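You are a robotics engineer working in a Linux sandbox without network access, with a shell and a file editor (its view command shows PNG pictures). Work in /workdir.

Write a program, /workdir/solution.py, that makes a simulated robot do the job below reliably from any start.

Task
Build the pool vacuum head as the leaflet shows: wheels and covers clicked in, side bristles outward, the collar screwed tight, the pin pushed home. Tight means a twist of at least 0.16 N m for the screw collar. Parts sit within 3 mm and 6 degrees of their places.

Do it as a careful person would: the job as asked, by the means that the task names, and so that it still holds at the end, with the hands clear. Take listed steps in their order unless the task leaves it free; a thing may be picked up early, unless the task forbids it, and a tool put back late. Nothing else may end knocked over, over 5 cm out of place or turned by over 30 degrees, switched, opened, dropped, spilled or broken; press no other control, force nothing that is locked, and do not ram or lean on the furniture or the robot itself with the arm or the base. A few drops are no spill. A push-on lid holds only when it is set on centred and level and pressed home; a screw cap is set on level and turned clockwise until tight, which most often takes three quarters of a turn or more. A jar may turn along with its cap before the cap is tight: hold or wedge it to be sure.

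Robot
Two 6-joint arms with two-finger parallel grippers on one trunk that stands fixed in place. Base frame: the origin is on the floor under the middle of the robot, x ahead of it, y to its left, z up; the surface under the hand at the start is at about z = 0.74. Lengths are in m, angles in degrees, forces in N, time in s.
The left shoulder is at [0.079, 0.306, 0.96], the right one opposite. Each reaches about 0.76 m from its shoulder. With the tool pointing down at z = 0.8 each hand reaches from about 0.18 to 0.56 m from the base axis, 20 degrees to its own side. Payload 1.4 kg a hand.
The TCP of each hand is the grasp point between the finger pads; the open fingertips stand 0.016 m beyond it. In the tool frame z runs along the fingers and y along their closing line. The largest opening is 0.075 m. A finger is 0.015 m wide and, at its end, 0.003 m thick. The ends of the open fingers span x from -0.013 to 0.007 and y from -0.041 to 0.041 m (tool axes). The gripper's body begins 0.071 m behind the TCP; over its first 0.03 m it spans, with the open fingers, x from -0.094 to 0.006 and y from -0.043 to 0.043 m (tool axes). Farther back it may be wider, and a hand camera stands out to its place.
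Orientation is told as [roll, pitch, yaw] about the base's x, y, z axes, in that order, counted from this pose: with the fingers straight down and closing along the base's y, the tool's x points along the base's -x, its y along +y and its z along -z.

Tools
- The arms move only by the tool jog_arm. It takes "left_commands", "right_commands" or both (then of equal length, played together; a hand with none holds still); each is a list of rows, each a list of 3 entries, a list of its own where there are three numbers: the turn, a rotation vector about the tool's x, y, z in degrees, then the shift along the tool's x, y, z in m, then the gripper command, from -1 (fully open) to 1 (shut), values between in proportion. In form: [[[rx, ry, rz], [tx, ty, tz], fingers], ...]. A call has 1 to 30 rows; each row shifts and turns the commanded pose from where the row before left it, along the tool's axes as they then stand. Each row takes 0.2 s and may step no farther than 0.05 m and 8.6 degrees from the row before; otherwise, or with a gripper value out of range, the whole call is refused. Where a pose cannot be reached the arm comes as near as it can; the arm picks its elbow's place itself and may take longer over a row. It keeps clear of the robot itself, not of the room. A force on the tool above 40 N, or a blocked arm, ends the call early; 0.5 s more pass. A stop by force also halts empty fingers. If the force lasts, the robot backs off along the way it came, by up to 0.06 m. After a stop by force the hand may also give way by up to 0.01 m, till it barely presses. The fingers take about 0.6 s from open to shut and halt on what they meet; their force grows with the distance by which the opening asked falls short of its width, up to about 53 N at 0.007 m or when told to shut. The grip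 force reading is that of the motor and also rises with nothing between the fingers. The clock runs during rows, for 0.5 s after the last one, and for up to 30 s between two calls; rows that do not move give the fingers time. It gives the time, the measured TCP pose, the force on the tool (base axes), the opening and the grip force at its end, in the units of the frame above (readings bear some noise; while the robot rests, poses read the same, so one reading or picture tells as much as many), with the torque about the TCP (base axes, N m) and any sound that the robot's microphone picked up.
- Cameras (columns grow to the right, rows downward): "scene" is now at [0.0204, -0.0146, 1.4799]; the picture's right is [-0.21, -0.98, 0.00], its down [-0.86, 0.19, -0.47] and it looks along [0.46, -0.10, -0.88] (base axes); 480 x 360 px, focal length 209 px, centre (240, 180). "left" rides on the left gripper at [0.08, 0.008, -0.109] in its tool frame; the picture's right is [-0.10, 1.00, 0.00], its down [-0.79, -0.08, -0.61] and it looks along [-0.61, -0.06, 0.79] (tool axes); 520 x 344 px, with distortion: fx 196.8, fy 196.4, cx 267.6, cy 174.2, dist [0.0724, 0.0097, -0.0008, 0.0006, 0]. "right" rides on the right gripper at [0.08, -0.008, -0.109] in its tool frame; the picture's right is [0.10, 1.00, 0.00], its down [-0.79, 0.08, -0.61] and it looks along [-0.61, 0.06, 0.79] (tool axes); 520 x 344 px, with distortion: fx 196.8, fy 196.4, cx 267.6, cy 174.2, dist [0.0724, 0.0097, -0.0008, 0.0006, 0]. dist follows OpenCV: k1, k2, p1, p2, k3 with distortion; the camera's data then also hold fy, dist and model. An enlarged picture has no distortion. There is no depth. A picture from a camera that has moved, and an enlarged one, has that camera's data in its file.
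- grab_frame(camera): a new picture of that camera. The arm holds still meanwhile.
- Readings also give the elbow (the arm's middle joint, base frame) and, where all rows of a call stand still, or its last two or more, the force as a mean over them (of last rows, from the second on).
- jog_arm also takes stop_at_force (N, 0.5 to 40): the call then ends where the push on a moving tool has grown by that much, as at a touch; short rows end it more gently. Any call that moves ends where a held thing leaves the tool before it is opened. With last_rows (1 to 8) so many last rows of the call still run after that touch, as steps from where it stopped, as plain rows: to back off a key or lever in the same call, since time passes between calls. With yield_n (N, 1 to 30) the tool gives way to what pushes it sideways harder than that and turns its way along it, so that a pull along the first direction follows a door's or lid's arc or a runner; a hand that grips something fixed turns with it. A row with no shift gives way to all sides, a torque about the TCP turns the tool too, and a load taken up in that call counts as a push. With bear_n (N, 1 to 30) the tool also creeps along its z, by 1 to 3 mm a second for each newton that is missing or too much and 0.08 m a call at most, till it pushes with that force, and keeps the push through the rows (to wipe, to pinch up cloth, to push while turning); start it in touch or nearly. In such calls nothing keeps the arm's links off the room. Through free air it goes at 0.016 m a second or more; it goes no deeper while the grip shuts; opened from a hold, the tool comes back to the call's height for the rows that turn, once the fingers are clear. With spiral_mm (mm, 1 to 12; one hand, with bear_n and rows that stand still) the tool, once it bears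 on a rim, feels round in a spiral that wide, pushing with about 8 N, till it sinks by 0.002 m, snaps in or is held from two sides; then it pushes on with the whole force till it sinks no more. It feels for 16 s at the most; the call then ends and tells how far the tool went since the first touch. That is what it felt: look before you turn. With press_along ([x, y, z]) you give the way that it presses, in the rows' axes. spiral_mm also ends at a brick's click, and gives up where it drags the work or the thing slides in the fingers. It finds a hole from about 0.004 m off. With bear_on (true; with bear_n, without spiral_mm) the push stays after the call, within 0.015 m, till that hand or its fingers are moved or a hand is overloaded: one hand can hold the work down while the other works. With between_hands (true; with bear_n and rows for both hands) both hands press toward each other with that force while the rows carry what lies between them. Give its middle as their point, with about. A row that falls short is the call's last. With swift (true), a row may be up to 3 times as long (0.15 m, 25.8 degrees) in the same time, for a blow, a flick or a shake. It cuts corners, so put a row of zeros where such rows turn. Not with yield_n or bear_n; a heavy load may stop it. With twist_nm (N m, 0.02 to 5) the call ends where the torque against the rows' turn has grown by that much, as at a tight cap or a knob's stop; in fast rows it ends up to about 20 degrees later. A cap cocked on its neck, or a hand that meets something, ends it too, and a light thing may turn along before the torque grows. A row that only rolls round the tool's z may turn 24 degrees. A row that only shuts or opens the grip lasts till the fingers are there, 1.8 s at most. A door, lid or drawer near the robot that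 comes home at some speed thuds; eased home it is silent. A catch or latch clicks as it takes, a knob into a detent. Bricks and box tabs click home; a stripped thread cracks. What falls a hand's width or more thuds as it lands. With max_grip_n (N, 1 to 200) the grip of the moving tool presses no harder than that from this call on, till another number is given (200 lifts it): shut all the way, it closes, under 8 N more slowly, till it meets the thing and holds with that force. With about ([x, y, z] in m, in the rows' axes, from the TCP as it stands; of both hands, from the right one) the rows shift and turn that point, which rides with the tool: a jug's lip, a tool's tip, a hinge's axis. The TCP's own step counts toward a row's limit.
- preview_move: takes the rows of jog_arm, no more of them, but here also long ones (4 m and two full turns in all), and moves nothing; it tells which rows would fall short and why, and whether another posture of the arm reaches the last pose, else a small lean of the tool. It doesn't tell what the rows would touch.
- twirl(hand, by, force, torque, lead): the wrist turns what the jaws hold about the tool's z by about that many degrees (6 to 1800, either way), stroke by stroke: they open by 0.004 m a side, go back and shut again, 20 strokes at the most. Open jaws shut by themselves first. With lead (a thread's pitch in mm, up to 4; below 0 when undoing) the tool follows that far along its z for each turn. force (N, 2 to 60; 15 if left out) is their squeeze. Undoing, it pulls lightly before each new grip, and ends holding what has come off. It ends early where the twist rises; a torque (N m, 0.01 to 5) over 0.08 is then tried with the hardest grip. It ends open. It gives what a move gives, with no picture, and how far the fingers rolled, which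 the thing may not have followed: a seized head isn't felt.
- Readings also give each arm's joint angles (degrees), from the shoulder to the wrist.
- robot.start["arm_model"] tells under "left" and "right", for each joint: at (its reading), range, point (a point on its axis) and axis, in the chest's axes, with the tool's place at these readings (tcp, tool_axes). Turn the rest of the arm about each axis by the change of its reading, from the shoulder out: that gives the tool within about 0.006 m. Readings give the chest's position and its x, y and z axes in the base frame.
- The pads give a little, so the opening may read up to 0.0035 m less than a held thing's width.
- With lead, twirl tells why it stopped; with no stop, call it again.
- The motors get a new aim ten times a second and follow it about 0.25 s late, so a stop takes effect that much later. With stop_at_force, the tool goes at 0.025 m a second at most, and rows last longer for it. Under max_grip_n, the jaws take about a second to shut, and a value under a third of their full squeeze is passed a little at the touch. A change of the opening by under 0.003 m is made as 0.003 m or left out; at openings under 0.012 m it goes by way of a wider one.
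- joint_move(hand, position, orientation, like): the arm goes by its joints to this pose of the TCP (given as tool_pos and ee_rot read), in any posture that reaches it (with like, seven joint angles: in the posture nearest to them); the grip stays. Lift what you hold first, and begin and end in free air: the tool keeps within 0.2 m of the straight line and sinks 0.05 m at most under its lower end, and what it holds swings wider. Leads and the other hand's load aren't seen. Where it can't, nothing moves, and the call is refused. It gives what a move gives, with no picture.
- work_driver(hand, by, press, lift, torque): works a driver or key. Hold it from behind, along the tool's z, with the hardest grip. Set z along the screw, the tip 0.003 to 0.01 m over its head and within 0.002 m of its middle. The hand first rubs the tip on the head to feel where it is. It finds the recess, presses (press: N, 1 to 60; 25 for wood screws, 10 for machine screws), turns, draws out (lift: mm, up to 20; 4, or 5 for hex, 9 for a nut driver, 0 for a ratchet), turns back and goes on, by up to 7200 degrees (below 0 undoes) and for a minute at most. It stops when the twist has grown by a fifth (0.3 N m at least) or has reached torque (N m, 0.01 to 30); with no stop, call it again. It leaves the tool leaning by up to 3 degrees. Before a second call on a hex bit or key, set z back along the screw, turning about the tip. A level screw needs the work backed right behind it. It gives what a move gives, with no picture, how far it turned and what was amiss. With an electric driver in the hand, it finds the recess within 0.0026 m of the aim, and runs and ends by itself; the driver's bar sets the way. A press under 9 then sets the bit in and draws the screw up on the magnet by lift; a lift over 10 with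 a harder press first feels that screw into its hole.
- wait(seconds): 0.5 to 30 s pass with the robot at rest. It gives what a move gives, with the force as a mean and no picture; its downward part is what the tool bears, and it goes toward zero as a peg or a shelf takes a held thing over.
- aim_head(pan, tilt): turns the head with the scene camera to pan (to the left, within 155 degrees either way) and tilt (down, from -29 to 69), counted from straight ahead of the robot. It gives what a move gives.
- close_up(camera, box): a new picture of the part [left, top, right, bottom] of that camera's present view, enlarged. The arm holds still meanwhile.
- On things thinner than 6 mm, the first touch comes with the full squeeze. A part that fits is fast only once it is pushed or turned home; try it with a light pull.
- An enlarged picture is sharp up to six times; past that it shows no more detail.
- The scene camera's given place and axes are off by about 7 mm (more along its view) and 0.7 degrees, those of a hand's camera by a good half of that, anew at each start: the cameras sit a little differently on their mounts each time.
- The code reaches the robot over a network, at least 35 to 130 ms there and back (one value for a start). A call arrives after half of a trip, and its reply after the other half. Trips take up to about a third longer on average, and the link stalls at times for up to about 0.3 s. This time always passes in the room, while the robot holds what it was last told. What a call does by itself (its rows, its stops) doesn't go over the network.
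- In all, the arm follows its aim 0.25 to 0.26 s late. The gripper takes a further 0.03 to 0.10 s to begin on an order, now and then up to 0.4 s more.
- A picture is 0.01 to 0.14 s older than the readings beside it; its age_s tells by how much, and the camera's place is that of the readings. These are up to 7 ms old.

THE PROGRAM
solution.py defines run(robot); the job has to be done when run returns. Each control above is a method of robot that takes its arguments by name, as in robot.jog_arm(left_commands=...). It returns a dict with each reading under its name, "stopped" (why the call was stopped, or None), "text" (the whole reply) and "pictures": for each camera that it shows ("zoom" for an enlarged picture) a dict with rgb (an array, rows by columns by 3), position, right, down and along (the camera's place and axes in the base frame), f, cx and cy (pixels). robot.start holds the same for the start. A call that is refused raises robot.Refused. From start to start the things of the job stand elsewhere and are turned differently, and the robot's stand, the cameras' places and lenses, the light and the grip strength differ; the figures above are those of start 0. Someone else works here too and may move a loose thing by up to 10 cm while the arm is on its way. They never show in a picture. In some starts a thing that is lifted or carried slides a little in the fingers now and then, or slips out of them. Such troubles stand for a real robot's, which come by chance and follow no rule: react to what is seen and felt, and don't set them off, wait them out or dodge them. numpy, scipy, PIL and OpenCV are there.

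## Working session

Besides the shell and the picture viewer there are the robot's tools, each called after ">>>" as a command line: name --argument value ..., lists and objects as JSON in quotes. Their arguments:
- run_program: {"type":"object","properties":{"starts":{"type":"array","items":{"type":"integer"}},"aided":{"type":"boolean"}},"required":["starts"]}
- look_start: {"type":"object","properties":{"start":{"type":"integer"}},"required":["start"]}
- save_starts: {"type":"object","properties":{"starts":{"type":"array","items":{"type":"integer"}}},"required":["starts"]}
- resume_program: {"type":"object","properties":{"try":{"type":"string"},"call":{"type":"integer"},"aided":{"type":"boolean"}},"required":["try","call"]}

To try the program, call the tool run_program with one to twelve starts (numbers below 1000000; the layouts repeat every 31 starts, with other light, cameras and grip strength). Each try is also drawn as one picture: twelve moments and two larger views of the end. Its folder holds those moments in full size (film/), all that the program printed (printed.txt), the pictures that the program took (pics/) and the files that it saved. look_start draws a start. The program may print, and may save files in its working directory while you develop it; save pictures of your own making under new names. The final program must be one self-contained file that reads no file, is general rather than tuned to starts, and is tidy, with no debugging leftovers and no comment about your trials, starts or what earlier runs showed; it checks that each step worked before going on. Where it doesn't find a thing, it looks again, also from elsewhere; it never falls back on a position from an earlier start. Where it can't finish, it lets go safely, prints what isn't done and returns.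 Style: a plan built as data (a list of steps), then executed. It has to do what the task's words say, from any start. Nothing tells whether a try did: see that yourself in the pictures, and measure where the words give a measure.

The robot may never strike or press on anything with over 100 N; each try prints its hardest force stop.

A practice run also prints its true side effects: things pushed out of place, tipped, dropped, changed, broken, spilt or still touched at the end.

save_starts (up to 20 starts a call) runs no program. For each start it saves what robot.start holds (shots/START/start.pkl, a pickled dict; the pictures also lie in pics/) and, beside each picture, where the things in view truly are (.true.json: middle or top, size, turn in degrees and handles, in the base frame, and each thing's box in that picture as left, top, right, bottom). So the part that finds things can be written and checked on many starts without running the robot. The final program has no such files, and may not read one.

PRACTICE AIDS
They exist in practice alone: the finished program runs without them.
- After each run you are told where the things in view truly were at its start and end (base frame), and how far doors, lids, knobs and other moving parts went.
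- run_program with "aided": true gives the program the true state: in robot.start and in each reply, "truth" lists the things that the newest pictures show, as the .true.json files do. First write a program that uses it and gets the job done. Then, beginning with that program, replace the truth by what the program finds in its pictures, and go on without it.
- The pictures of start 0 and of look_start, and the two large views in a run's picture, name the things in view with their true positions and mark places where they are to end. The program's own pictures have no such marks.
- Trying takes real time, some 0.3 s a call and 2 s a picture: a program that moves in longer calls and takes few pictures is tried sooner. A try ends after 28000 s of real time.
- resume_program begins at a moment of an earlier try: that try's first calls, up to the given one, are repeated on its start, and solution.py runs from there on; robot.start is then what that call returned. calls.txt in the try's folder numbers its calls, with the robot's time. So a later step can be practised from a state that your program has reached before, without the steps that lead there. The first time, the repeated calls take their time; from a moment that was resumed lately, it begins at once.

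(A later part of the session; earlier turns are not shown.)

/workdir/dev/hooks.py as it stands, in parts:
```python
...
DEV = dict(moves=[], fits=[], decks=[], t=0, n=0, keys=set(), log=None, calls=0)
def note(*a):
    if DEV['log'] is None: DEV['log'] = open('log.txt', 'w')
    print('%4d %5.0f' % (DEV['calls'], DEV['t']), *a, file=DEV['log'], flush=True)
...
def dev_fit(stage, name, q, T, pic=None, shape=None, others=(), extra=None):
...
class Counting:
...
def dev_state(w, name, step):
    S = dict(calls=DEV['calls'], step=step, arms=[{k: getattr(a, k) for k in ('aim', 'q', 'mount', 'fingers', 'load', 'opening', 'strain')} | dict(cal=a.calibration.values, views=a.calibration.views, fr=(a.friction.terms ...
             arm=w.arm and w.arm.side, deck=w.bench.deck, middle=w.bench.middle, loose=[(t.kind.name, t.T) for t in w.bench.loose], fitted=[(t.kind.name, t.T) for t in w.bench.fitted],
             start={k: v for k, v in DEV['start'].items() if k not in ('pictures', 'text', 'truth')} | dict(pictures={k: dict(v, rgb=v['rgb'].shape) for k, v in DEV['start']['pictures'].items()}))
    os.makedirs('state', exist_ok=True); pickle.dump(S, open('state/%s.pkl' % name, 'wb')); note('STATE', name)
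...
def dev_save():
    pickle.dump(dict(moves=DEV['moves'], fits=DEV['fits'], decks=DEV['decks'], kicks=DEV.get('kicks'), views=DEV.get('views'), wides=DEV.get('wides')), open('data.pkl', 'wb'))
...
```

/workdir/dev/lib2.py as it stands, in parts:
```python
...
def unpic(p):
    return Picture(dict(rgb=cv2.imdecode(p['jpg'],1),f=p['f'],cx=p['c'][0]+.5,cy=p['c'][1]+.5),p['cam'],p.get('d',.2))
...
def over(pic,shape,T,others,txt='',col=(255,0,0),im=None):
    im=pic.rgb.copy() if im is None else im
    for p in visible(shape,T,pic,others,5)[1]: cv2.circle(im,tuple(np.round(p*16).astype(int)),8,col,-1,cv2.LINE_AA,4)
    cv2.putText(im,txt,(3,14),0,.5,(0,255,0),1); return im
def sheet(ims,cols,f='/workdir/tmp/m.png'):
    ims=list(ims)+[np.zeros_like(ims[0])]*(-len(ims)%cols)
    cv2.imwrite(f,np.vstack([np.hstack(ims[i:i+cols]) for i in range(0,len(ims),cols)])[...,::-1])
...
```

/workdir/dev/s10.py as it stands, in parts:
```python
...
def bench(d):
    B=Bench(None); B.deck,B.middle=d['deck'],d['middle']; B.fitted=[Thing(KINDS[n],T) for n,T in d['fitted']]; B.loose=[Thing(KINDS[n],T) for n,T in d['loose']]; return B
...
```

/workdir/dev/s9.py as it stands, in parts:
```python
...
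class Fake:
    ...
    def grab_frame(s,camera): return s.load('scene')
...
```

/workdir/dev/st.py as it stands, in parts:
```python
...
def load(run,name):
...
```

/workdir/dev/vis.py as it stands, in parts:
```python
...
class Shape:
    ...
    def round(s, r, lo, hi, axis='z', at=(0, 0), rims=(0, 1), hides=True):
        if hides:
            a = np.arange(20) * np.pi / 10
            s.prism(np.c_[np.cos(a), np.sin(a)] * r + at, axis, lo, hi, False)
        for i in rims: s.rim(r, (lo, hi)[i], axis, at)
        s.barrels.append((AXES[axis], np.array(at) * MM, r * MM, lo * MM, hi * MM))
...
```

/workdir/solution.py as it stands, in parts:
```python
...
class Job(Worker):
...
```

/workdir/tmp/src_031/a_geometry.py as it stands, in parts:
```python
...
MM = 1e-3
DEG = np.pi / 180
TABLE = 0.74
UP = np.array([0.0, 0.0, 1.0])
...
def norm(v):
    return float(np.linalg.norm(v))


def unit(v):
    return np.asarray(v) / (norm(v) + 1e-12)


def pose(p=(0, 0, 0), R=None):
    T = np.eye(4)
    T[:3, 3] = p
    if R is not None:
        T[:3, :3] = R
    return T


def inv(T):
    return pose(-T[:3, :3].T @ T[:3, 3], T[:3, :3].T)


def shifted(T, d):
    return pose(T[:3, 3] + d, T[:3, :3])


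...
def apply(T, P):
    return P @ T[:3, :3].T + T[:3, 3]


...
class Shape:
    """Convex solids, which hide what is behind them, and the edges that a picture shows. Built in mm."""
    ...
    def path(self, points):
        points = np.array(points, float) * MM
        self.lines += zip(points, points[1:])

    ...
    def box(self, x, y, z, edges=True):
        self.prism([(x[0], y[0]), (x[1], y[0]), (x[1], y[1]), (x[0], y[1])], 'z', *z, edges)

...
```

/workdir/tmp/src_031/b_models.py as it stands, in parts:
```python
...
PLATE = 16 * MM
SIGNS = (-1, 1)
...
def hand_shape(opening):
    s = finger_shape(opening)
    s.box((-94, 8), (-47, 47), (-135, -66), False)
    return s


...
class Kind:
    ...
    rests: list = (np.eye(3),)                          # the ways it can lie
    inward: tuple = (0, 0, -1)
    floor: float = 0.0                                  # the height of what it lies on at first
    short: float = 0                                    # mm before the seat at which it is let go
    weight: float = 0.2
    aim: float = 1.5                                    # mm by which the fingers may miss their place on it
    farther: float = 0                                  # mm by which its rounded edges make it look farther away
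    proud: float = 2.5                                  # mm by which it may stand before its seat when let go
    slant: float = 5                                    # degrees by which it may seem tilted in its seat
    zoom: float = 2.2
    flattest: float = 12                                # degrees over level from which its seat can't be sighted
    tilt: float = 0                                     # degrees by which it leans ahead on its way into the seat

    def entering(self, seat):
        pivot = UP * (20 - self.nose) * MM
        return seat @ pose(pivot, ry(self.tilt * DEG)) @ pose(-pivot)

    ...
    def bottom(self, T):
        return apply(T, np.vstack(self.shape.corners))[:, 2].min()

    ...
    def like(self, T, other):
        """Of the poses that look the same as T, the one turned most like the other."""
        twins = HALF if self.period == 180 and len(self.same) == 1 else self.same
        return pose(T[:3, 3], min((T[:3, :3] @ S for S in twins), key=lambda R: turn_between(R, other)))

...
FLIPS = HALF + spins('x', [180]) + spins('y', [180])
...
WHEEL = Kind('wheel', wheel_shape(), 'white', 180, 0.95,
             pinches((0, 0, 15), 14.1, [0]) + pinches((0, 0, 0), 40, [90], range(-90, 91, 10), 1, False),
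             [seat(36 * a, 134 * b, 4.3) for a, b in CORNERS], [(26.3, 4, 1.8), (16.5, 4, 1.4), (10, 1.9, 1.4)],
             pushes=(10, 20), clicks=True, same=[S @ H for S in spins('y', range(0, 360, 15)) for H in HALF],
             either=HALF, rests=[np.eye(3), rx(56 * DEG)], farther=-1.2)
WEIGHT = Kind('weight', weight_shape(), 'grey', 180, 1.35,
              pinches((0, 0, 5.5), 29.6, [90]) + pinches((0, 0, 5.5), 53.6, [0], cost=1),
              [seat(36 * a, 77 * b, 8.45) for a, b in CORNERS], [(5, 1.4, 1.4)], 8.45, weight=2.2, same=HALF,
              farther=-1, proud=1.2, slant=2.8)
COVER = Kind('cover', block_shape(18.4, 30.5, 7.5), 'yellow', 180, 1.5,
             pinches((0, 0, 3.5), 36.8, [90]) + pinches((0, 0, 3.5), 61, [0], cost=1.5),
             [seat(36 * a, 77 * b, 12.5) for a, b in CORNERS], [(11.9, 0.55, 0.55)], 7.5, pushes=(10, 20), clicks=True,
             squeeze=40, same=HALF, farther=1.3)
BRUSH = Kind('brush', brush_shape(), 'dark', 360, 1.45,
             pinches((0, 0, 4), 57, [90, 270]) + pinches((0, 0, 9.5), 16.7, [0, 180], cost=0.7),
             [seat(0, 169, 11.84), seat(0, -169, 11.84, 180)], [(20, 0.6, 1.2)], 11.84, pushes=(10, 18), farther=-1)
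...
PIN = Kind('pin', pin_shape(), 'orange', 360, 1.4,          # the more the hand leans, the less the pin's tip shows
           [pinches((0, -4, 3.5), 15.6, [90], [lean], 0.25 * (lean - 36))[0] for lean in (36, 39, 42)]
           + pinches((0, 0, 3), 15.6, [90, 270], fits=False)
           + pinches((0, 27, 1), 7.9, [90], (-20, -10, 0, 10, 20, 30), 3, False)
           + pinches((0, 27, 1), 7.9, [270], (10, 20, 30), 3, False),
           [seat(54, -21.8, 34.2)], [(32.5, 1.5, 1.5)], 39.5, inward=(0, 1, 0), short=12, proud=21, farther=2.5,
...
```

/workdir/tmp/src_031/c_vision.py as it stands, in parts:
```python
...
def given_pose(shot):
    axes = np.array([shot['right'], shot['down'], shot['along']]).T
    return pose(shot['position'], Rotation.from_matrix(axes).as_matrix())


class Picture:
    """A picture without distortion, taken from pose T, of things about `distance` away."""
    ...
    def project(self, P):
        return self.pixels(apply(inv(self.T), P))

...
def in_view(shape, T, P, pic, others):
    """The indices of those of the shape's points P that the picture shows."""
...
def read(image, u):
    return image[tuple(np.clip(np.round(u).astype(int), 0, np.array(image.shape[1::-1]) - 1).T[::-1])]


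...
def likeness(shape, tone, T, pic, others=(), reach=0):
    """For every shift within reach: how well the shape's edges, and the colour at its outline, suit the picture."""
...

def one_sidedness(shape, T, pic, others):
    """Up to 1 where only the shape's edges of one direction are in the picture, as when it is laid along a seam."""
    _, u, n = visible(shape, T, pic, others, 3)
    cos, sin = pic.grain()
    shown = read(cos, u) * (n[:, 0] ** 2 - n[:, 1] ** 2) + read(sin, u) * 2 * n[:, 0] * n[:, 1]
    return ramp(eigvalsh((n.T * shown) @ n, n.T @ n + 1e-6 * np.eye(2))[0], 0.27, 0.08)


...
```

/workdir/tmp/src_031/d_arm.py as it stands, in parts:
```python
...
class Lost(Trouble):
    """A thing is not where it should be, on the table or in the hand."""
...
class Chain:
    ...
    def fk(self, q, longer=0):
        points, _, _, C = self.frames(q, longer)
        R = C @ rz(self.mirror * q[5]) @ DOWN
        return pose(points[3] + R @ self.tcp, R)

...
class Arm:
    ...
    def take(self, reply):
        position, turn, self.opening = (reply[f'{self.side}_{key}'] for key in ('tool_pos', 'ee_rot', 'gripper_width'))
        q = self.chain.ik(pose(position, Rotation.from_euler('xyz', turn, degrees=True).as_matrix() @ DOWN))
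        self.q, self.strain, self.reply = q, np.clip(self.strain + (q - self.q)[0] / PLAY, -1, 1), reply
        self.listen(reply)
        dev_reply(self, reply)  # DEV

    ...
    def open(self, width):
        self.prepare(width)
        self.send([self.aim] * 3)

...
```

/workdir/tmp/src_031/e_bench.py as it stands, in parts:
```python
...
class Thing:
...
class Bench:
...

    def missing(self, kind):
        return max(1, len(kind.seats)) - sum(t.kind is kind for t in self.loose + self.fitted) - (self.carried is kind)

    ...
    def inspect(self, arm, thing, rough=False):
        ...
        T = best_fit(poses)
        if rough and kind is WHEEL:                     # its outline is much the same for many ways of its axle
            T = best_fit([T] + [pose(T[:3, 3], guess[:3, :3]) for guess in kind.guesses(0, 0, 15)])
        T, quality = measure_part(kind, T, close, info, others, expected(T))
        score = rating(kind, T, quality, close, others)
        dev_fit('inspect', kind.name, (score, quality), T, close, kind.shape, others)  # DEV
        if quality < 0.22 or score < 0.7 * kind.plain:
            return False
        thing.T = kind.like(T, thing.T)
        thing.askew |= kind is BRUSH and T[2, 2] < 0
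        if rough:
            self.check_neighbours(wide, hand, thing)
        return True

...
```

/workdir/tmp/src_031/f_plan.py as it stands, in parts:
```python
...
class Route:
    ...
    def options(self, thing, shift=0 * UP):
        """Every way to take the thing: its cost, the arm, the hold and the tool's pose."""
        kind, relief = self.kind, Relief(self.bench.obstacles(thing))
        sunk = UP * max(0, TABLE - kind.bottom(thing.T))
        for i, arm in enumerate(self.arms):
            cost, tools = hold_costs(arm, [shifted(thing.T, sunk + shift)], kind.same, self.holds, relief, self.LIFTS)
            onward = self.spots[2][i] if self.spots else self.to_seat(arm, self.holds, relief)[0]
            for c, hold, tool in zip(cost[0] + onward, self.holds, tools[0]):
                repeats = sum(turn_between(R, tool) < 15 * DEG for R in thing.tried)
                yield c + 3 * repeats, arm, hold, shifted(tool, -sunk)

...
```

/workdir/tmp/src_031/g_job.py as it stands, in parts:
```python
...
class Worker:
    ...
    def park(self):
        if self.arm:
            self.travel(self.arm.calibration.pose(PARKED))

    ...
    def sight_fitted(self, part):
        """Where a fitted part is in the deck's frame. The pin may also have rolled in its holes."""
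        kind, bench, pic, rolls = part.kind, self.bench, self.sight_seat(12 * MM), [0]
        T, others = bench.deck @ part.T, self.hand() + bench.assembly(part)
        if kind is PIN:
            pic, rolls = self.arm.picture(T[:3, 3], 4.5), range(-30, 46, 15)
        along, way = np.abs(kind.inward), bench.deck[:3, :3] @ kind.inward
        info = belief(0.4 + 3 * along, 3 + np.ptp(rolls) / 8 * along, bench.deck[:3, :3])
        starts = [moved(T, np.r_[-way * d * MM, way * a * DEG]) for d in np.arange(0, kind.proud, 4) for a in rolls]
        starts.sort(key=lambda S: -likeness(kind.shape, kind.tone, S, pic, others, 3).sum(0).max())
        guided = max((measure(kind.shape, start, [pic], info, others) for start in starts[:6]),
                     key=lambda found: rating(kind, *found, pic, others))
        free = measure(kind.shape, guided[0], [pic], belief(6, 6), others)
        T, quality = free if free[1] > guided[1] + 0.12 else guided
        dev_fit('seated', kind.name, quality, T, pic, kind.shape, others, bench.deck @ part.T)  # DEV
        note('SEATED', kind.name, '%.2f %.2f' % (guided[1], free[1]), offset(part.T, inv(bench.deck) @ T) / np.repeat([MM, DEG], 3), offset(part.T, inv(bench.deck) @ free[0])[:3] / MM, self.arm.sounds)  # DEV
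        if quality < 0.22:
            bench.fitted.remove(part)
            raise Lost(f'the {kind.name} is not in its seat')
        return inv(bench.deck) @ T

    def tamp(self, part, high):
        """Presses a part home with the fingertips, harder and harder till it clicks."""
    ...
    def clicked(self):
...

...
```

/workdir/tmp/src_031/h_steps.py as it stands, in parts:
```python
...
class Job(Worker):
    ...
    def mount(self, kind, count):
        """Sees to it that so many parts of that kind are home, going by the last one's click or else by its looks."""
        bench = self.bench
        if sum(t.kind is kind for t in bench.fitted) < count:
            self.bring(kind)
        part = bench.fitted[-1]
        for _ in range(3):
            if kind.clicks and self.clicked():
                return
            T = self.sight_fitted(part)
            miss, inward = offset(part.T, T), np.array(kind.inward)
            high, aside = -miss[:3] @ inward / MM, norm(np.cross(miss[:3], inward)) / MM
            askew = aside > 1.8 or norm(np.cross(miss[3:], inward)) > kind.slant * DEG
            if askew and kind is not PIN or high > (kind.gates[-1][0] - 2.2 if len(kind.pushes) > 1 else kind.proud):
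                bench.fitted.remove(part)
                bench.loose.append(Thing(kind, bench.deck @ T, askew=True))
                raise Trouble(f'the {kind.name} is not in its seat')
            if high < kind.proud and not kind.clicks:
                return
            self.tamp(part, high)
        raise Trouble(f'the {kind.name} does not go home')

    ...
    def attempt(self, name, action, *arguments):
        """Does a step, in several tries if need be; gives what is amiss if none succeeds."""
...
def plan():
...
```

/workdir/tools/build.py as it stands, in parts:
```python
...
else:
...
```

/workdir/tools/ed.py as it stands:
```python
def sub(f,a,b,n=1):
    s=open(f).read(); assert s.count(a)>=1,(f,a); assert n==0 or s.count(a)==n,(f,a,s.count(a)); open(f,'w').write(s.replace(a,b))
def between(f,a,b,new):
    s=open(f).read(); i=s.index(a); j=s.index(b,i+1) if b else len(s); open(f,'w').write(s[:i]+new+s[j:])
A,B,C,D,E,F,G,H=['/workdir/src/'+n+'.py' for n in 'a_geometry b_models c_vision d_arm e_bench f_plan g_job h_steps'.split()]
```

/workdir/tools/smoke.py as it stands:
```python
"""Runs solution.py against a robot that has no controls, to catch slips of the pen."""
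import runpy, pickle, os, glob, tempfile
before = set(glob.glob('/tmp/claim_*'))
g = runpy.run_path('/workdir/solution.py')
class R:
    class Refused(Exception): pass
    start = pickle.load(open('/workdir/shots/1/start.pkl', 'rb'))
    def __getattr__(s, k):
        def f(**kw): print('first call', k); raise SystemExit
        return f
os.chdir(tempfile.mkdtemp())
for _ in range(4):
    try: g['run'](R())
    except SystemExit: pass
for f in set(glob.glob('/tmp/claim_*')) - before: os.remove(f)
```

View /workdir/tmp/m.png

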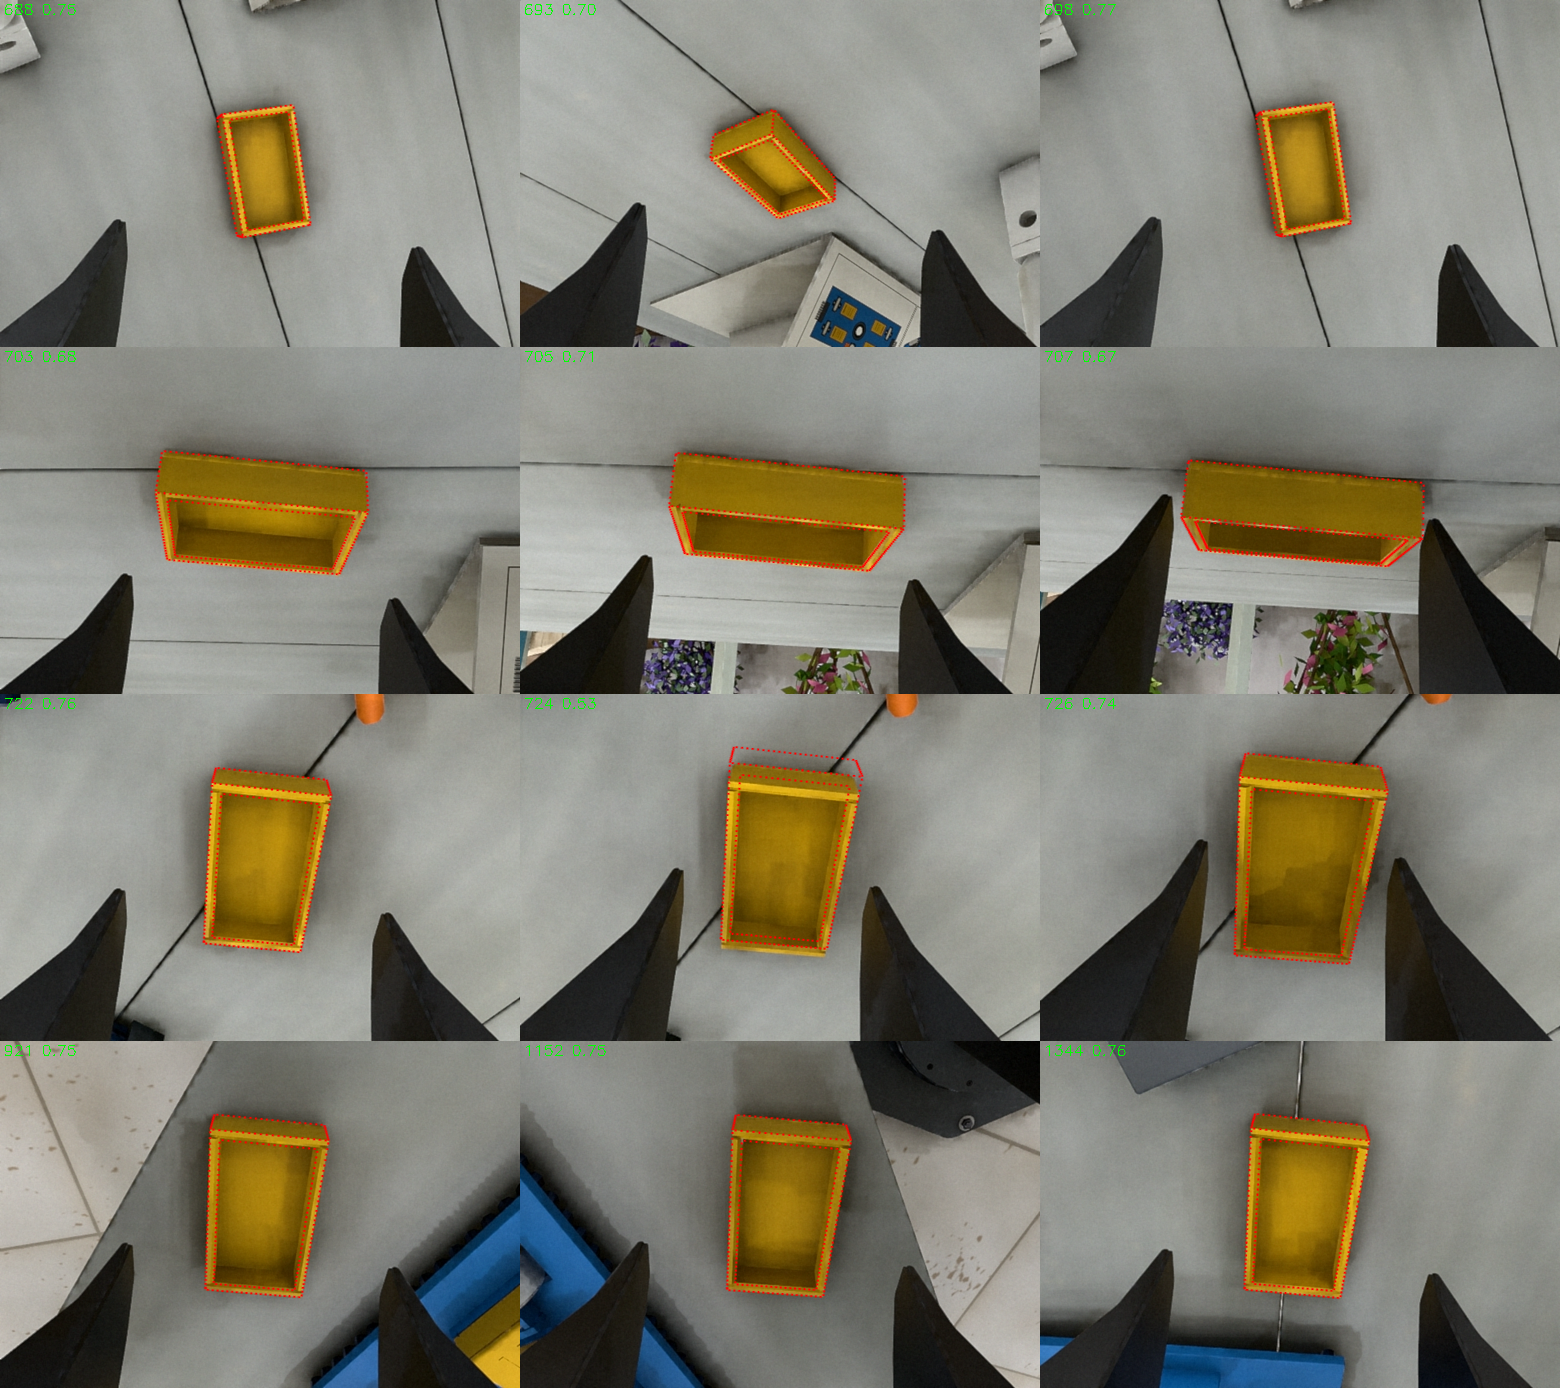

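```bash
cd /workdir/tools; cat > /tmp/e302.py <<'EOF'
from ed import *
sub(C, '''def one_sidedness(''', '''def hollow_down(T, pic, others):
    """The cover's pose T or its flip, by whether the face in view is hollow, with a rim that is lighter than what it
    surrounds. T as it is where neither face shows well."""
    facing = unit(apply(inv(T), pic.T[:3, 3]))[2]
    rim, inside = (np.vstack([np.linspace([c * (18.4 - inset), -22, 7.5], [c * (18.4 - inset), 22, 7.5], 15)
                              for c in SIGNS]) * [MM, MM, np.sign(facing) * MM] for inset in (1.7, 4.8))
    seen = in_view(COVER.shape, T, inside, pic, others)
    if abs(facing) < 0.4 or len(seen) < 12:
        return T
    rim, inside = (np.log(read(pic.image, pic.project(apply(T, P[seen]))).sum(1) + 30) for P in (rim, inside))
    dev_fit('hollow', 'cover', (facing, np.mean(rim - inside)), T)  # DEV
    return T @ pose(R=FLIPS[3]) if (np.mean(rim - inside) > 0.1) == (facing > 0) else T


def one_sidedness(''')
EOF
PYTHONPATH=. python /tmp/e302.py; cd ../dev; cat > /tmp/w3.py <<'EOF'
from lib2 import *
import lib2,json
from PIL import Image
def P(f):
    d=json.load(open(f.replace('.png','.json'))); d['rgb']=np.array(Image.open(f).convert('RGB')); T=given_pose(d); return Picture(d,T,(T[2,3]-TABLE)/max(.6,-T[2,2]))
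got=[]
lib2.dev_fit=lambda st,n,q,T,*a: got.append(q)
def rimedge(T,pic,others,z):
    s=Shape(); s.box((-18.4,18.4),(-30.5,30.5),(-7.5,7.5),False)
    for c in SIGNS: s.path([(15.4*c,-24,z),(15.4*c,24,z)])
    return likeness(s,'yellow',T,pic,others,1)[0].max()
print('hollow')
for c,f,T,q in pickle.load(open('/tmp/hollow.pkl','rb')):
    got.clear(); pic=P(f); hollow_down(T,pic,[]); print(c,np.round(got,2),'%.2f'%rimedge(T,pic,[],7.5),end='; ')
rows=[];ims=[]
for f in sorted(glob.glob('../runs/0[23]*/data.pkl'))[-60:]:
    try: D=pickle.load(open(f,'rb'))
    except Exception as e: continue
    for p in D['fits']:
        if p['stage']=='inspect' and p['name']=='cover' and p['q'][1]>0.22 and p['q'][0]>0.7*1.5:
            pic=unpic(p); o=[(hand_shape(p['w']),p['tool'])]; got.clear(); hollow_down(p['T'],pic,o)
            if got:
                rows.append((*got[0],rimedge(p['T'],pic,o,7.5*np.sign(got[0][0])),p['q'][1]))
                if rows[-1][1]>0.06 or rows[-1][2]>0.35: ims.append((rows[-1][1]+rows[-1][2]/3,over(pic,COVER.shape,p['T'],o,f.split('/')[2]+str(np.round(rows[-1],2)))))
rows=np.array(rows); print('\nupright',len(rows)); print(np.percentile(rows,[0,1,50,90,99,100],axis=0))
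ims.sort(key=lambda x:-x[0]); print(len(ims))
if ims: sheet([i for _,i in ims[:9]],3)
EOF
time PYTHONPATH=.:$PYTHONPATH OMP_NUM_THREADS=1 python /tmp/w3.py
```

```text
hollow
688 [[0.97 0.56]] 0.93; 693 [[0.61 0.46]] 0.89; 698 [[0.97 0.56]] 0.93; 703 [[0.58 0.17]] 0.65; 705 [] 0.79; 707 [] 0.92; 722 [[0.89 0.43]] 0.69; 724 [[0.89 0.4 ]] 0.55; 726 [[0.83 0.27]] 0.49; 921 [[0.89 0.5 ]] 0.62; 1152 [[0.89 0.46]] 0.81; 1344 [[0.89 0.52]] 0.78; 1559 [] 0.07; 1782 [[0.89 0.49]] 0.82; 2003 [[0.89 0.49]] 0.62; 2215 [[0.89 0.46]] 0.62; 2430 [[0.89 0.5 ]] 0.82; 
upright 616
[[-0.64 -0.13 -0.07  0.4 ]
 [ 0.42 -0.06 -0.04  0.53]
 [ 0.82 -0.    0.01  0.68]
 [ 0.91  0.01  0.09  0.74]
 [ 0.99  0.03  0.45  0.8 ]
 [ 1.    0.06  0.63  0.81]]
20
real	0m19.931s
user	0m17.354s
sys	0m1.943s
```

```bash
cd /workdir/tools; cat > /tmp/e303.py <<'EOF'
from ed import *
sub(C, '''    dev_fit('hollow', 'cover', (facing, np.mean(rim - inside)), T)  # DEV
    return T @ pose(R=FLIPS[3]) if (np.mean(rim - inside) > 0.1) == (facing > 0) else T
''', '''    note('hollow', '%.2f %.2f' % (facing, np.mean(rim - inside)))  # DEV
    wrong = np.mean(rim - inside) > 0.11 if facing > 0 else np.mean(rim - inside) < 0.04
    return T @ pose(R=FLIPS[3]) if wrong else T
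''')
sub(E, '''        thing.T = kind.like(T, thing.T)
        thing.askew |= kind is BRUSH and T[2, 2] < 0
''', '''        if rough and kind is COVER:
            T = hollow_down(T, close, others)
        thing.T = kind.like(T, thing.T)
        thing.askew |= kind in (BRUSH, COVER) and T[2, 2] < 0
''')
sub(E, '''    def missing(self, kind):
''', '''    def sunk(self, thing):
        """By how much a thing seems to lie in the table or in the deck's plate."""
        x, y, _ = apply(inv(self.deck), thing.T[:3, 3])
        depth = TABLE - thing.kind.bottom(thing.T)
        return max(0, depth, min(depth + PLATE, 8 * MM) * (abs(x) < 0.06 and abs(y) < 0.165))

    def missing(self, kind):
''')
sub(F, '''        sunk = UP * max(0, TABLE - kind.bottom(thing.T))
''', '''        sunk = UP * self.bench.sunk(thing)
''')
sub(G, '''        """Where a fitted part is in the deck's frame. The pin may also have rolled in its holes."""
''', '''        """Where a fitted part is in the deck's frame. The pin may also have rolled in its holes. A part can't lie
        under its seat, so where it seems to, its distance has been misjudged."""
''')
sub(G, '''            raise Lost(f'the {kind.name} is not in its seat')
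        return inv(bench.deck) @ T
''', '''            raise Lost(f'the {kind.name} is not in its seat')
        ray, under = (T - pic.T)[:3, 3], (bench.deck @ part.T - T)[2, 3] - 1.5 * MM
        return inv(bench.deck) @ shifted(T, ray / ray[2] * max(0, under) * (kind is not PIN))
''')
sub(H, '''            askew = aside > 1.8 or norm(np.cross(miss[3:], inward)) > kind.slant * DEG
''', '''            askew = aside > 1.8 or norm(np.cross(miss[3:], inward)) > (kind.slant if high > -1 else 6) * DEG
''')
sub(B, "# degrees by which it may seem tilted in its seat", "# degrees by which it may seem tilted, if it also stands high")
EOF
PYTHONPATH=. python /tmp/e303.py; cd ..; cat dev/hooks.py | sed -n '1,21p;43,80p'; cat dev/full.py; python - <<'EOF'
L=[l.split() for l in open('runs/032_start253/calls.txt')]
print(' '.join(f"{l[0]}:{float(l[1]):.0f}{'P' if l[3]=='close_up' else l[3][:5].replace('jog_a','')}" for l in L[1120:1260]))
print('...')
print(' '.join(f"{l[0]}:{float(l[1]):.0f}{'P' if l[3]=='close_up' else l[3][:5].replace('jog_a','')}" for l in L[1500:1620]))
EOF
```

```text
import pickle, time, traceback, os
np.set_printoptions(precision=1, suppress=True, linewidth=220)
DEV = dict(moves=[], fits=[], decks=[], t=0, n=0, keys=set(), log=None, calls=0)
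def note(*a):
    if DEV['log'] is None: DEV['log'] = open('log.txt', 'w')
    print('%4d %5.0f' % (DEV['calls'], DEV['t']), *a, file=DEV['log'], flush=True)
def dev_reply(arm, r):
    DEV['t'] = r['time']
    new = set(r) - DEV['keys']; DEV['keys'] |= set(r)
    if new and len(new) < 6: note('KEYS', {k: str(r[k])[:150] for k in new})
    if r.get('stopped'): note('STOPPED', r['stopped'], '|', r['text'][:300].replace('\n', ' '))
def dev_move(arm, path, way, peak):
    DEV['moves'].append(dict(t=DEV['t'], side=arm.side, q0=path[0], goal=path[-1], q=arm.q, aim=peak, way=way, load=arm.load))
def dev_kick(arm, turns, start): DEV.setdefault('kicks', []).append(dict(t=DEV['t'], side=arm.side, turns=turns, got=arm.q - start, q=start, st=arm.friction.sticking.copy(), load=arm.load))
def dev_pic(pic): return dict(jpg=cv2.imencode('.jpg', pic.rgb, [1, 95])[1], f=pic.f, c=pic.centre, cam=pic.T, d=pic.distance)
def dev_deck(bench, pics, hand, reach):
    w = DEV['w']; K = {id(k.shape): k.name for k in PARTS}
    DEV['decks'].append(dict(n=DEV['n'] + 1, t=DEV['t'], pics=[dev_pic(p) for p in pics], tool=hand[0][1], w=w.arm.opening, held=[(K[id(s)], T) for s, T in hand[1:]], reach=reach, deck=bench.deck, side=w.arm.side,
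                             fitted=[(t.kind.name, t.T) for t in bench.fitted], q=w.arm.q, strain=w.arm.strain, mount=w.arm.mount, load=w.arm.load))
def dev_restore(robot, S):
    now = robot.start; st = S['start']; robot.start = DEV['start'] = dict(st, pictures={k: dict(v, rgb=np.zeros(v['rgb'], np.uint8)) for k, v in st['pictures'].items()})
    w = DEV['w'] = Job(robot); K = {k.name: k for k in PARTS + [TRAY, STAND]}
    for a, s in zip(w.arms, S['arms']):
        for k in ('aim', 'q', 'mount', 'fingers', 'load', 'opening', 'strain'): setattr(a, k, s[k])
        a.sent = a.chain.fk(a.aim); a.calibration.use(s['cal']); a.calibration.views = s['views']; a.friction.terms, a.friction.spread = s['fr']
        if a.side == S['arm']: w.arm = a
    b = w.bench; b.deck, b.middle = S['deck'], S['middle']; b.loose = [Thing(K[n], T) for n, T in S['loose']]; b.fitted = [Thing(K[n], T) for n, T in S['fitted']]
    DEV['calls'] = S['calls']; w.step = S['step']
    return w
def dev_save():
    pickle.dump(dict(moves=DEV['moves'], fits=DEV['fits'], decks=DEV['decks'], kicks=DEV.get('kicks'), views=DEV.get('views'), wides=DEV.get('wides')), open('data.pkl', 'wb'))
def dev_claim(tag):
    for k in range(99):
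        try: os.close(os.open('/tmp/claim_%s_%d' % (tag, k), os.O_CREAT | os.O_EXCL)); return k
        except FileExistsError: pass
def dev_run(robot, only=range(99), state=None, go_on=False):
    robot = Counting(robot); DEV['start'] = robot.start; t0 = time.time(); failed = []
    w = DEV['w'] = dev_restore(robot, state) if state else Job(robot)
    try:
        for i, (name, *step) in enumerate(plan()):
            if state and i <= state['step'] or i not in only or {18: 17, 20: 19}.get(i) in failed: continue
            note('STEP', i, name, 'real %.0f cpu %.0f' % (time.time() - t0, time.process_time()))
            trouble = w.attempt(name, *step)
            if trouble:
                print('FAILED', name, repr(trouble)); failed += [i] + [20] * (i == 19); w.give_up()
                if not go_on or i == 0: break
            dev_state(w, '%02d' % i, i); dev_save()
    except Exception as e:
        note(traceback.format_exc()); print(repr(e))
    dev_save()
def dev_views(w, kind, T, views):
    b = w.bench
    DEV.setdefault('views', []).append(dict(t=DEV['t'], name=kind.name, T=T, views=[[dev_pic(p) for p in v] for v in views], deck=b.deck, middle=b.middle, truth=DEV.get('truth'),
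        fitted=[(t.kind.name, t.T) for t in b.fitted], loose=[(t.kind.name, t.T) for t in b.loose]))
_suspects = Bench.suspects
def suspects(b, kind, pic, hand, around):
    DEV.setdefault('wides', []).append(dict(t=DEV['t'], name=kind.name, pic=dev_pic(pic), tool=hand[0][1], w=DEV['w'].arm.opening, deck=b.deck, middle=b.middle, truth=DEV.get('truth'),
def run(robot): dev_run(robot)
1121:1775 1122:1776 1123:1783 1124:1784 1125:1784P 1126:1784P 1127:1787 1128:1788 1129:1789joint 1130:1791 1131:1792 1132:1794 1133:1795 1134:1796 1135:1799 1136:1799P 1137:1799P 1138:1801 1139:1803 1140:1804 1141:1805joint 1142:1807 1143:1808 1144:1810 1145:1811 1146:1812 1147:1814 1148:1815P 1149:1815P 1150:1817 1151:1819 1152:1820 1153:1821joint 1154:1823 1155:1824 1156:1826 1157:1827 1158:1828 1159:1830 1160:1830P 1161:1830P 1162:1832 1163:1835 1164:1836 1165:1837joint 1166:1838 1167:1840 1168:1842 1169:1842 1170:1844 1171:1846 1172:1846P 1173:1846P 1174:1848 1175:1850 1176:1853 1177:1854joint 1178:1855 1179:1857 1180:1858 1181:1859 1182:1861 1183:1863 1184:1863P 1185:1863P 1186:1866 1187:1868 1188:1869joint 1189:1870 1190:1872 1191:1874 1192:1874 1193:1876 1194:1878 1195:1878P 1196:1878P 1197:1880 1198:1882 1199:1884 1200:1885joint 1201:1886 1202:1888 1203:1889 1204:1890 1205:1892 1206:1894 1207:1894P 1208:1894P 1209:1897 1210:1899 1211:1900joint 1212:1902 1213:1903 1214:1905 1215:1906 1216:1907 1217:1910 1218:1910P 1219:1910P 1220:1912 1221:1914 1222:1915joint 1223:1916 1224:1918 1225:1919 1226:1920 1227:1922 1228:1924 1229:1924P 1230:1924P 1231:1926 1232:1928 1233:1929 1234:1930joint 1235:1932 1236:1933 1237:1935 1238:1936 1239:1937 1240:1939 1241:1939P 1242:1939P 1243:1942 1244:1944 1245:1944joint 1246:1946 1247:1948 1248:1949 1249:1950 1250:1952 1251:1954 1252:1954P 1253:1954P 1254:1956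 1255:1958 1256:1960 1257:1960joint 1258:1962 1259:1963 1260:1965
...
1501:2331 1502:2332 1503:2333 1504:2336 1505:2336P 1506:2336P 1507:2338 1508:2340 1509:2348 1510:2352 1511:2353 1512:2354 1513:2361 1514:2362 1515:2362P 1516:2362P 1517:2365 1518:2375 1519:2380 1520:2381 1521:2383 1522:2389 1523:2390 1524:2390P 1525:2390P 1526:2393 1527:2402 1528:2407 1529:2408 1530:2409 1531:2416 1532:2416 1533:2417P 1534:2417P 1535:2419 1536:2421 1537:2422joint 1538:2424 1539:2424 1540:2426 1541:2428 1542:2428P 1543:2428P 1544:2431 1545:2435 1546:2442 1547:2444 1548:2445joint 1549:2452 1550:2453 1551:2456 1552:2456P 1553:2456P 1554:2459 1555:2459P 1556:2462 1557:2462P 1558:2464 1559:2465 1560:2468 1561:2470 1562:2470P 1563:2477 1564:2478 1565:2479joint 1566:2479P 1567:2479P 1568:2483 1569:2483P 1570:2483P 1571:2485 1572:2486 1573:2488 1574:2489 1575:2490 1576:2492 1577:2493 1578:2493P 1579:2495 1580:2496 1581:2498 1582:2499 1583:2500 1584:2502 1585:2503 1586:2504 1587:2506 1588:2507 1589:2508 1590:2510 1591:2512 1592:2512P 1593:2514 1594:2515 1595:2515P 1596:2517 1597:2518 1598:2519 1599:2521 1600:2522 1601:2523 1602:2525 1603:2526 1604:2527 1605:2529 1606:2530 1607:2532 1608:2532P 1609:2533 1610:2535 1611:2536 1612:2537 1613:2539 1614:2540 1615:2541 1616:2543 1617:2544 1618:2546 1619:2547 1620:2548
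```

```bash
cd /workdir; python - <<'EOF'
import pickle
st=pickle.load(open('shots/256/start.pkl','rb'))
S={k:v for k,v in st.items() if k not in('pictures','text','truth')}|dict(pictures={k:dict(v,rgb=v['rgb'].shape) for k,v in st['pictures'].items()})
pickle.dump(S,open('tmp/s256.pkl','wb'))
EOF
cat > dev/y1.py <<'EOF'
def run(robot):
    robot = Counting(robot); now = robot.start
    robot.start = DEV['start'] = dict(STATE, pictures={k: dict(v, rgb=np.zeros(v['rgb'], np.uint8)) for k, v in STATE['pictures'].items()})
    w = DEV['w'] = Job(robot)
    for a in w.arms:
        a.take(now); a.aim, a.sent = a.q, a.chain.fk(a.q)
    w.bench.fitted = [Thing(k, S) for k in (WHEEL, WEIGHT) for S in k.seats] + [Thing(COVER, COVER.seats[i]) for i in (0, 2, 3)]
    steps = plan()
    for i in (0, 12):
        note('STEP', steps[i][0]); print(steps[i][0], w.attempt(*steps[i])); dev_state(w, '%02d' % i, i); dev_save()
    print(w.clicked()); w.park(); w.robot.grab_frame(camera='scene')
EOF
python tools/build.py dev/y1.py tmp/s256.pkl; (cd dev; OMP_NUM_THREADS=1 nohup python mock.py $(seq 20 35) > /tmp/mockA.txt 2>&1 &) ; (cd dev; OMP_NUM_THREADS=1 nohup python mock.py $(seq 36 50) > /tmp/mockB.txt 2>&1 &); sleep 1; echo started
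```

```text
2788 lines
started
```

>>> resume_program --try "032_start256" --call 683

```text
start 256: the program ran to its end; ended at 1525 s after 206 calls; force stops 0; side effects: none; picture: runs/035_start256/film.png
truly, at the start (base frame, m): vacuum head deck middle [0.416, 0.0, 0.771], turned -90.0 degrees; ballast weight middle [0.331, 0.54, 0.748], turned 52.0 degrees; ballast weight middle [0.715, 0.326, 0.748], turned 0.0 degrees; ballast weight middle [0.591, 0.376, 0.748], turned 160.0 degrees; ballast weight middle [0.532, 0.501, 0.748], turned 172.0 degrees; side brush middle [0.513, -0.444, 0.752], turned 178.0 degrees; side brush middle [0.392, -0.309, 0.752], turned -64.0 degrees; slip ring middle [0.577, 0.137, 0.756], turned -108.0 degrees; hose swivel middle [0.581, 0.024, 0.769], turned -61.0 degrees; pole fork middle [0.562, -0.195, 0.802], turned -83.0 degrees; fork pin middle [0.491, -0.238, 0.748], turned 139.0 degrees; vacuum wheel middle [0.484, 0.389, 0.76], turned -96.0 degrees; weight cover middle [0.307, -0.208, 0.748], turned -68.0 degrees; vacuum wheel middle [0.362, 0.45, 0.76], turned -121.0 degrees; weight cover middle [0.617, -0.298, 0.748], turned 102.0 degrees; vacuum wheel middle [0.632, 0.247, 0.76], turned -153.0 degrees
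truly, at the end (base frame, m): vacuum head deck middle [0.412, 0.003, 0.771], turned -90.0 degrees; ballast weight middle [0.375, -0.075, 0.764], turned -90.0 degrees; ballast weight middle [0.375, 0.079, 0.764], turned 90.0 degrees; ballast weight middle [0.447, -0.074, 0.764], turned 91.0 degrees; side brush middle [0.513, -0.444, 0.752], turned 178.0 degrees; side brush middle [0.392, -0.309, 0.752], turned -64.0 degrees; slip ring middle [0.577, 0.137, 0.756], turned -108.0 degrees; hose swivel middle [0.581, 0.024, 0.769], turned -61.0 degrees; pole fork middle [0.562, -0.195, 0.802], turned -83.0 degrees; fork pin middle [0.491, -0.238, 0.748], turned 139.0 degrees; vacuum wheel middle [0.375, 0.137, 0.761], turned -91.0 degrees; weight cover middle [0.375, 0.079, 0.769], turned 90.0 degrees; vacuum wheel middle [0.376, -0.131, 0.761], turned -89.0 degrees; weight cover middle [0.448, -0.074, 0.769], turned -89.0 degrees; vacuum wheel middle [0.447, 0.137, 0.761], turned -91.0 degrees; weight cover middle [0.447, 0.08, 0.769], turned 90.0 degrees
find the parts and calibrate the arms None
Trying to fit the cover no. 4: the cover is out of reach.
fit the cover no. 4 None
True
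```

```bash
cd /workdir; grep -nE "hollow|TROUBLE|take |place |HEARD|GATE|STEP" runs/035_start256/log.txt | sed -E 's/ +/ /g' | cut -c1-150; echo; tail -n 20 /tmp/mockA.txt /tmp/mockB.txt | cut -c1-170; pgrep -af mock.py
```

```text
2: 0 1124 STEP find the parts and calibrate the arms
33: 104 1340 STEP fit the cover no. 4
35: 112 1362 hollow 0.50 0.20
36: 112 1362 TROUBLE Trouble('the cover is out of reach') 
38: 120 1381 hollow -0.54 0.20
39: 120 1381 take cover right 36.9 at [ 668.2 -273.2 748.7] w 0.061 q [ 2.9 68. 54.6 24.5 97.6 9.1]
46: 127 1390 place False [ 427.1 -428.2 766.2] q [-41.7 55.7 94.9 43.2 48.2 73.9]
49: 142 1423 take cover right 15.2 at [ 429.7 -423.3 759. ] w 0.061 q [ -2.5 58.8 78.8 60.2 118.4 -60.1]
56: 151 1435 place False [ 444.2 -382.3 761.2] q [ -3.2 42. 103.3 35. 129.4 85.7]
59: 163 1459 hollow 0.89 0.01
60: 163 1459 take cover right 0.8 at [ 442.2 -396. 747.6] w 0.0368 q [-13.5 50.8 83.6 48.1 91.3 -14.9]
67: 170 1469 place True [452.6 -58.2 784.5] q [ 35.4 59.4 60.9 63.4 92.1 -55.7]
78: 195 1502 GATE 11.9 aim [0. 0.] passed
82: 199 1507 HEARD snap

==> /tmp/mockA.txt <==
20 missing [] 20 calls 525 time 1385 cpu 49 relays wheel wheel weight cover fork-leeway[26, 35, 38] pinview[8, -128, 221]
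21 missing [] 21 calls 511 time 1329 cpu 44 relays brush ASIDE(468,-538) cover fork-leeway[19, 29, 31] pin pinview[10, -142, 214]
22 missing [] 22 calls 505 time 1307 cpu 45 relays wheel fork-leeway[20, 30, 32] pin pinview[10, -143, 214]
23 missing [] 23 calls 514 time 1330 cpu 48 relays wheel cover fork-leeway[26, 35, 38] pinview[8, -128, 221]
24 missing [] 24 calls 596 time 1536 cpu 66 relays wheel wheel wheel wheel weight weight brush brush fork-leeway[13, 25, 27] pinview[9, -143, 214]
25 missing [] 25 calls 550 time 1412 cpu 48 relays wheel brush brush collar fork-leeway[34, 43, 44] pinview[10, -142, 214]
26 missing [] 26 calls 497 time 1283 cpu 38 relays cover fork-leeway[37, 46, 48] pinview[10, -142, 214]
27 missing [] 27 calls 598 time 1551 cpu 64 relays wheel wheel wheel weight cover PULL-cover cover fork-leeway[23, 33, 35] pin pinview[10, -143, 215]
28 missing [] 28 calls 546 time 1441 cpu 54 relays wheel wheel weight cover fork-leeway[24, 34, 36] pinview[8, -129, 220]
29 missing [] 29 calls 558 time 1463 cpu 53 relays wheel wheel weight cover fork-leeway[25, 35, 37] pin pinview[8, -128, 221]
30 missing [] 30 calls 551 time 1413 cpu 55 relays wheel wheel wheel weight brush fork-leeway[23, 33, 35] pinview[9, -143, 214]
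31 missing ['pin'] 31 calls 542 time 1440 cpu 55 relays wheel wheel weight fork-leeway[17, 26, 28] pin pinview[8, -128, 221]
32 missing [] 32 calls 502 time 1310 cpu 37 relays weight fork-leeway[10, 20, 22] pin pinview[8, -129, 221]
33 missing [] 33 calls 528 time 1390 cpu 49 relays wheel cover fork-leeway[29, 39, 41] pin pinview[8, -128, 221]
34 missing ['brush'] 34 calls 520 time 1371 cpu 42 relays weight brush brush fork-leeway[32, 41, 42] pinview[9, -143, 214]
35 missing [] 35 calls 573 time 1490 cpu 59 relays wheel wheel wheel cover brush brush fork ASIDE(372,-598) fork-leeway[28, 37, 39] pinview[9, -143, 214]

==> /tmp/mockB.txt <==
36 missing [] 36 calls 548 time 1423 cpu 47 relays weight brush fork ASIDE(265,107) brush fork-leeway[13, 24, 27] pinview[10, -142, 214]
37 missing [] 37 calls 533 time 1394 cpu 46 relays cover cover brush fork-leeway[35, 42, 44] pin pinview[10, -142, 214]
38 missing [] 38 calls 513 time 1321 cpu 41 relays weight brush fork-leeway[29, 38, 40] pinview[10, -143, 214]
39 missing [] 39 calls 539 time 1399 cpu 48 relays PULL-weight weight cover brush fork-leeway[19, 30, 31] pin pinview[10, -142, 214]
40 missing [] 40 calls 507 time 1323 cpu 42 relays brush fork-leeway[37, 46, 48] pin pinview[10, -143, 213]
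41 missing [] 41 calls 628 time 1652 cpu 68 relays wheel wheel wheel weight weight weight cover PULL-cover cover brush fork-leeway[20, 30, 32] pin pinview[8, -128, 221]
42 missing ['fork'] 42 calls 499 time 1290 cpu 38 relays weight fork-leeway[29, 39, 41] pinview[10, -143, 214]
43 missing [] 43 calls 536 time 1415 cpu 45 relays wheel weight weight fork-leeway[26, 35, 38] pin pinview[8, -128, 221]
44 missing [] 44 calls 492 time 1284 cpu 43 relays fork-leeway[24, 34, 36] pin pinview[9, -128, 222]
45 missing [] 45 calls 540 time 1402 cpu 50 relays wheel wheel weight weight cover fork-leeway[25, 35, 37] pinview[8, -128, 221]
46 missing [] 46 calls 490 time 1290 cpu 40 relays weight fork-leeway[28, 37, 39] pinview[8, -129, 221]
47 missing [] 47 calls 519 time 1385 cpu 50 relays brush fork fork-leeway[26, 36, 38] PULL-pin pinview[10, -143, 214]
48 missing [] 48 calls 507 time 1323 cpu 50 relays wheel wheel fork-leeway[20, 30, 32] pinview[10, -142, 214]
49 missing [] 49 calls 539 time 1400 cpu 48 relays fork ASIDE(540,-454) brush fork-leeway[36, 44, 46] pin pinview[9, -142, 214]
50 missing [] 50 calls 569 time 1516 cpu 65 relays wheel wheel weight weight fork ASIDE(300,-84) fork-leeway[31, 41, 43] PULL-pin PULL-pin pinview[-28, -140, 214]
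```

>>> save_starts --starts '[227]'

```text
shots/227: start.pkl, pics/000_scene.true.json, pics/000_right.true.json, pics/000_left.true.json
```

```bash
cd /workdir; python tools/build.py final; python tools/smoke.py; echo "long lines:"; awk 'length>120' solution.py; echo "leftovers:"; grep -n "DEV\|note(\|dev_\|pickle\|truth" solution.py; python -m pyflakes solution.py 2>/dev/null; diff tmp/final_031.py solution.py; cp solution.py tmp/final_036.py; cp -r src tmp/src_036
```

```text
2646 lines
first call joint_move
first call joint_move
first call joint_move
first call joint_move
long lines:
leftovers:
401c401
<     slant: float = 5                                    # degrees by which it may seem tilted in its seat
---
>     slant: float = 5                                    # degrees by which it may seem tilted, if it also stands high
828a829,842
> def hollow_down(T, pic, others):
>     """The cover's pose T or its flip, by whether the face in view is hollow, with a rim that is lighter than what it
>     surrounds. T as it is where neither face shows well."""
>     facing = unit(apply(inv(T), pic.T[:3, 3]))[2]
>     rim, inside = (np.vstack([np.linspace([c * (18.4 - inset), -22, 7.5], [c * (18.4 - inset), 22, 7.5], 15)
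>                               for c in SIGNS]) * [MM, MM, np.sign(facing) * MM] for inset in (1.7, 4.8))
>     seen = in_view(COVER.shape, T, inside, pic, others)
>     if abs(facing) < 0.4 or len(seen) < 12:
>         return T
>     rim, inside = (np.log(read(pic.image, pic.project(apply(T, P[seen]))).sum(1) + 30) for P in (rim, inside))
>     wrong = np.mean(rim - inside) > 0.11 if facing > 0 else np.mean(rim - inside) < 0.04
>     return T @ pose(R=FLIPS[3]) if wrong else T
> 
> 
1316a1331,1336
>     def sunk(self, thing):
>         """By how much a thing seems to lie in the table or in the deck's plate."""
>         x, y, _ = apply(inv(self.deck), thing.T[:3, 3])
>         depth = TABLE - thing.kind.bottom(thing.T)
>         return max(0, depth, min(depth + PLATE, 8 * MM) * (abs(x) < 0.06 and abs(y) < 0.165))
> 
1459a1480,1481
>         if rough and kind is COVER:
>             T = hollow_down(T, close, others)
1461c1483
<         thing.askew |= kind is BRUSH and T[2, 2] < 0
---
>         thing.askew |= kind in (BRUSH, COVER) and T[2, 2] < 0
1663c1685
<         sunk = UP * max(0, TABLE - kind.bottom(thing.T))
---
>         sunk = UP * self.bench.sunk(thing)
2131c2153,2154
<         """Where a fitted part is in the deck's frame. The pin may also have rolled in its holes."""
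---
>         """Where a fitted part is in the deck's frame. The pin may also have rolled in its holes. A part can't lie
>         under its seat, so where it seems to, its distance has been misjudged."""
2147c2170,2171
<         return inv(bench.deck) @ T
---
>         ray, under = (T - pic.T)[:3, 3], (bench.deck @ part.T - T)[2, 3] - 1.5 * MM
>         return inv(bench.deck) @ shifted(T, ray / ray[2] * max(0, under) * (kind is not PIN))
2464c2488
<             askew = aside > 1.8 or norm(np.cross(miss[3:], inward)) > kind.slant * DEG
---
>             askew = aside > 1.8 or norm(np.cross(miss[3:], inward)) > (kind.slant if high > -1 else 6) * DEG
```

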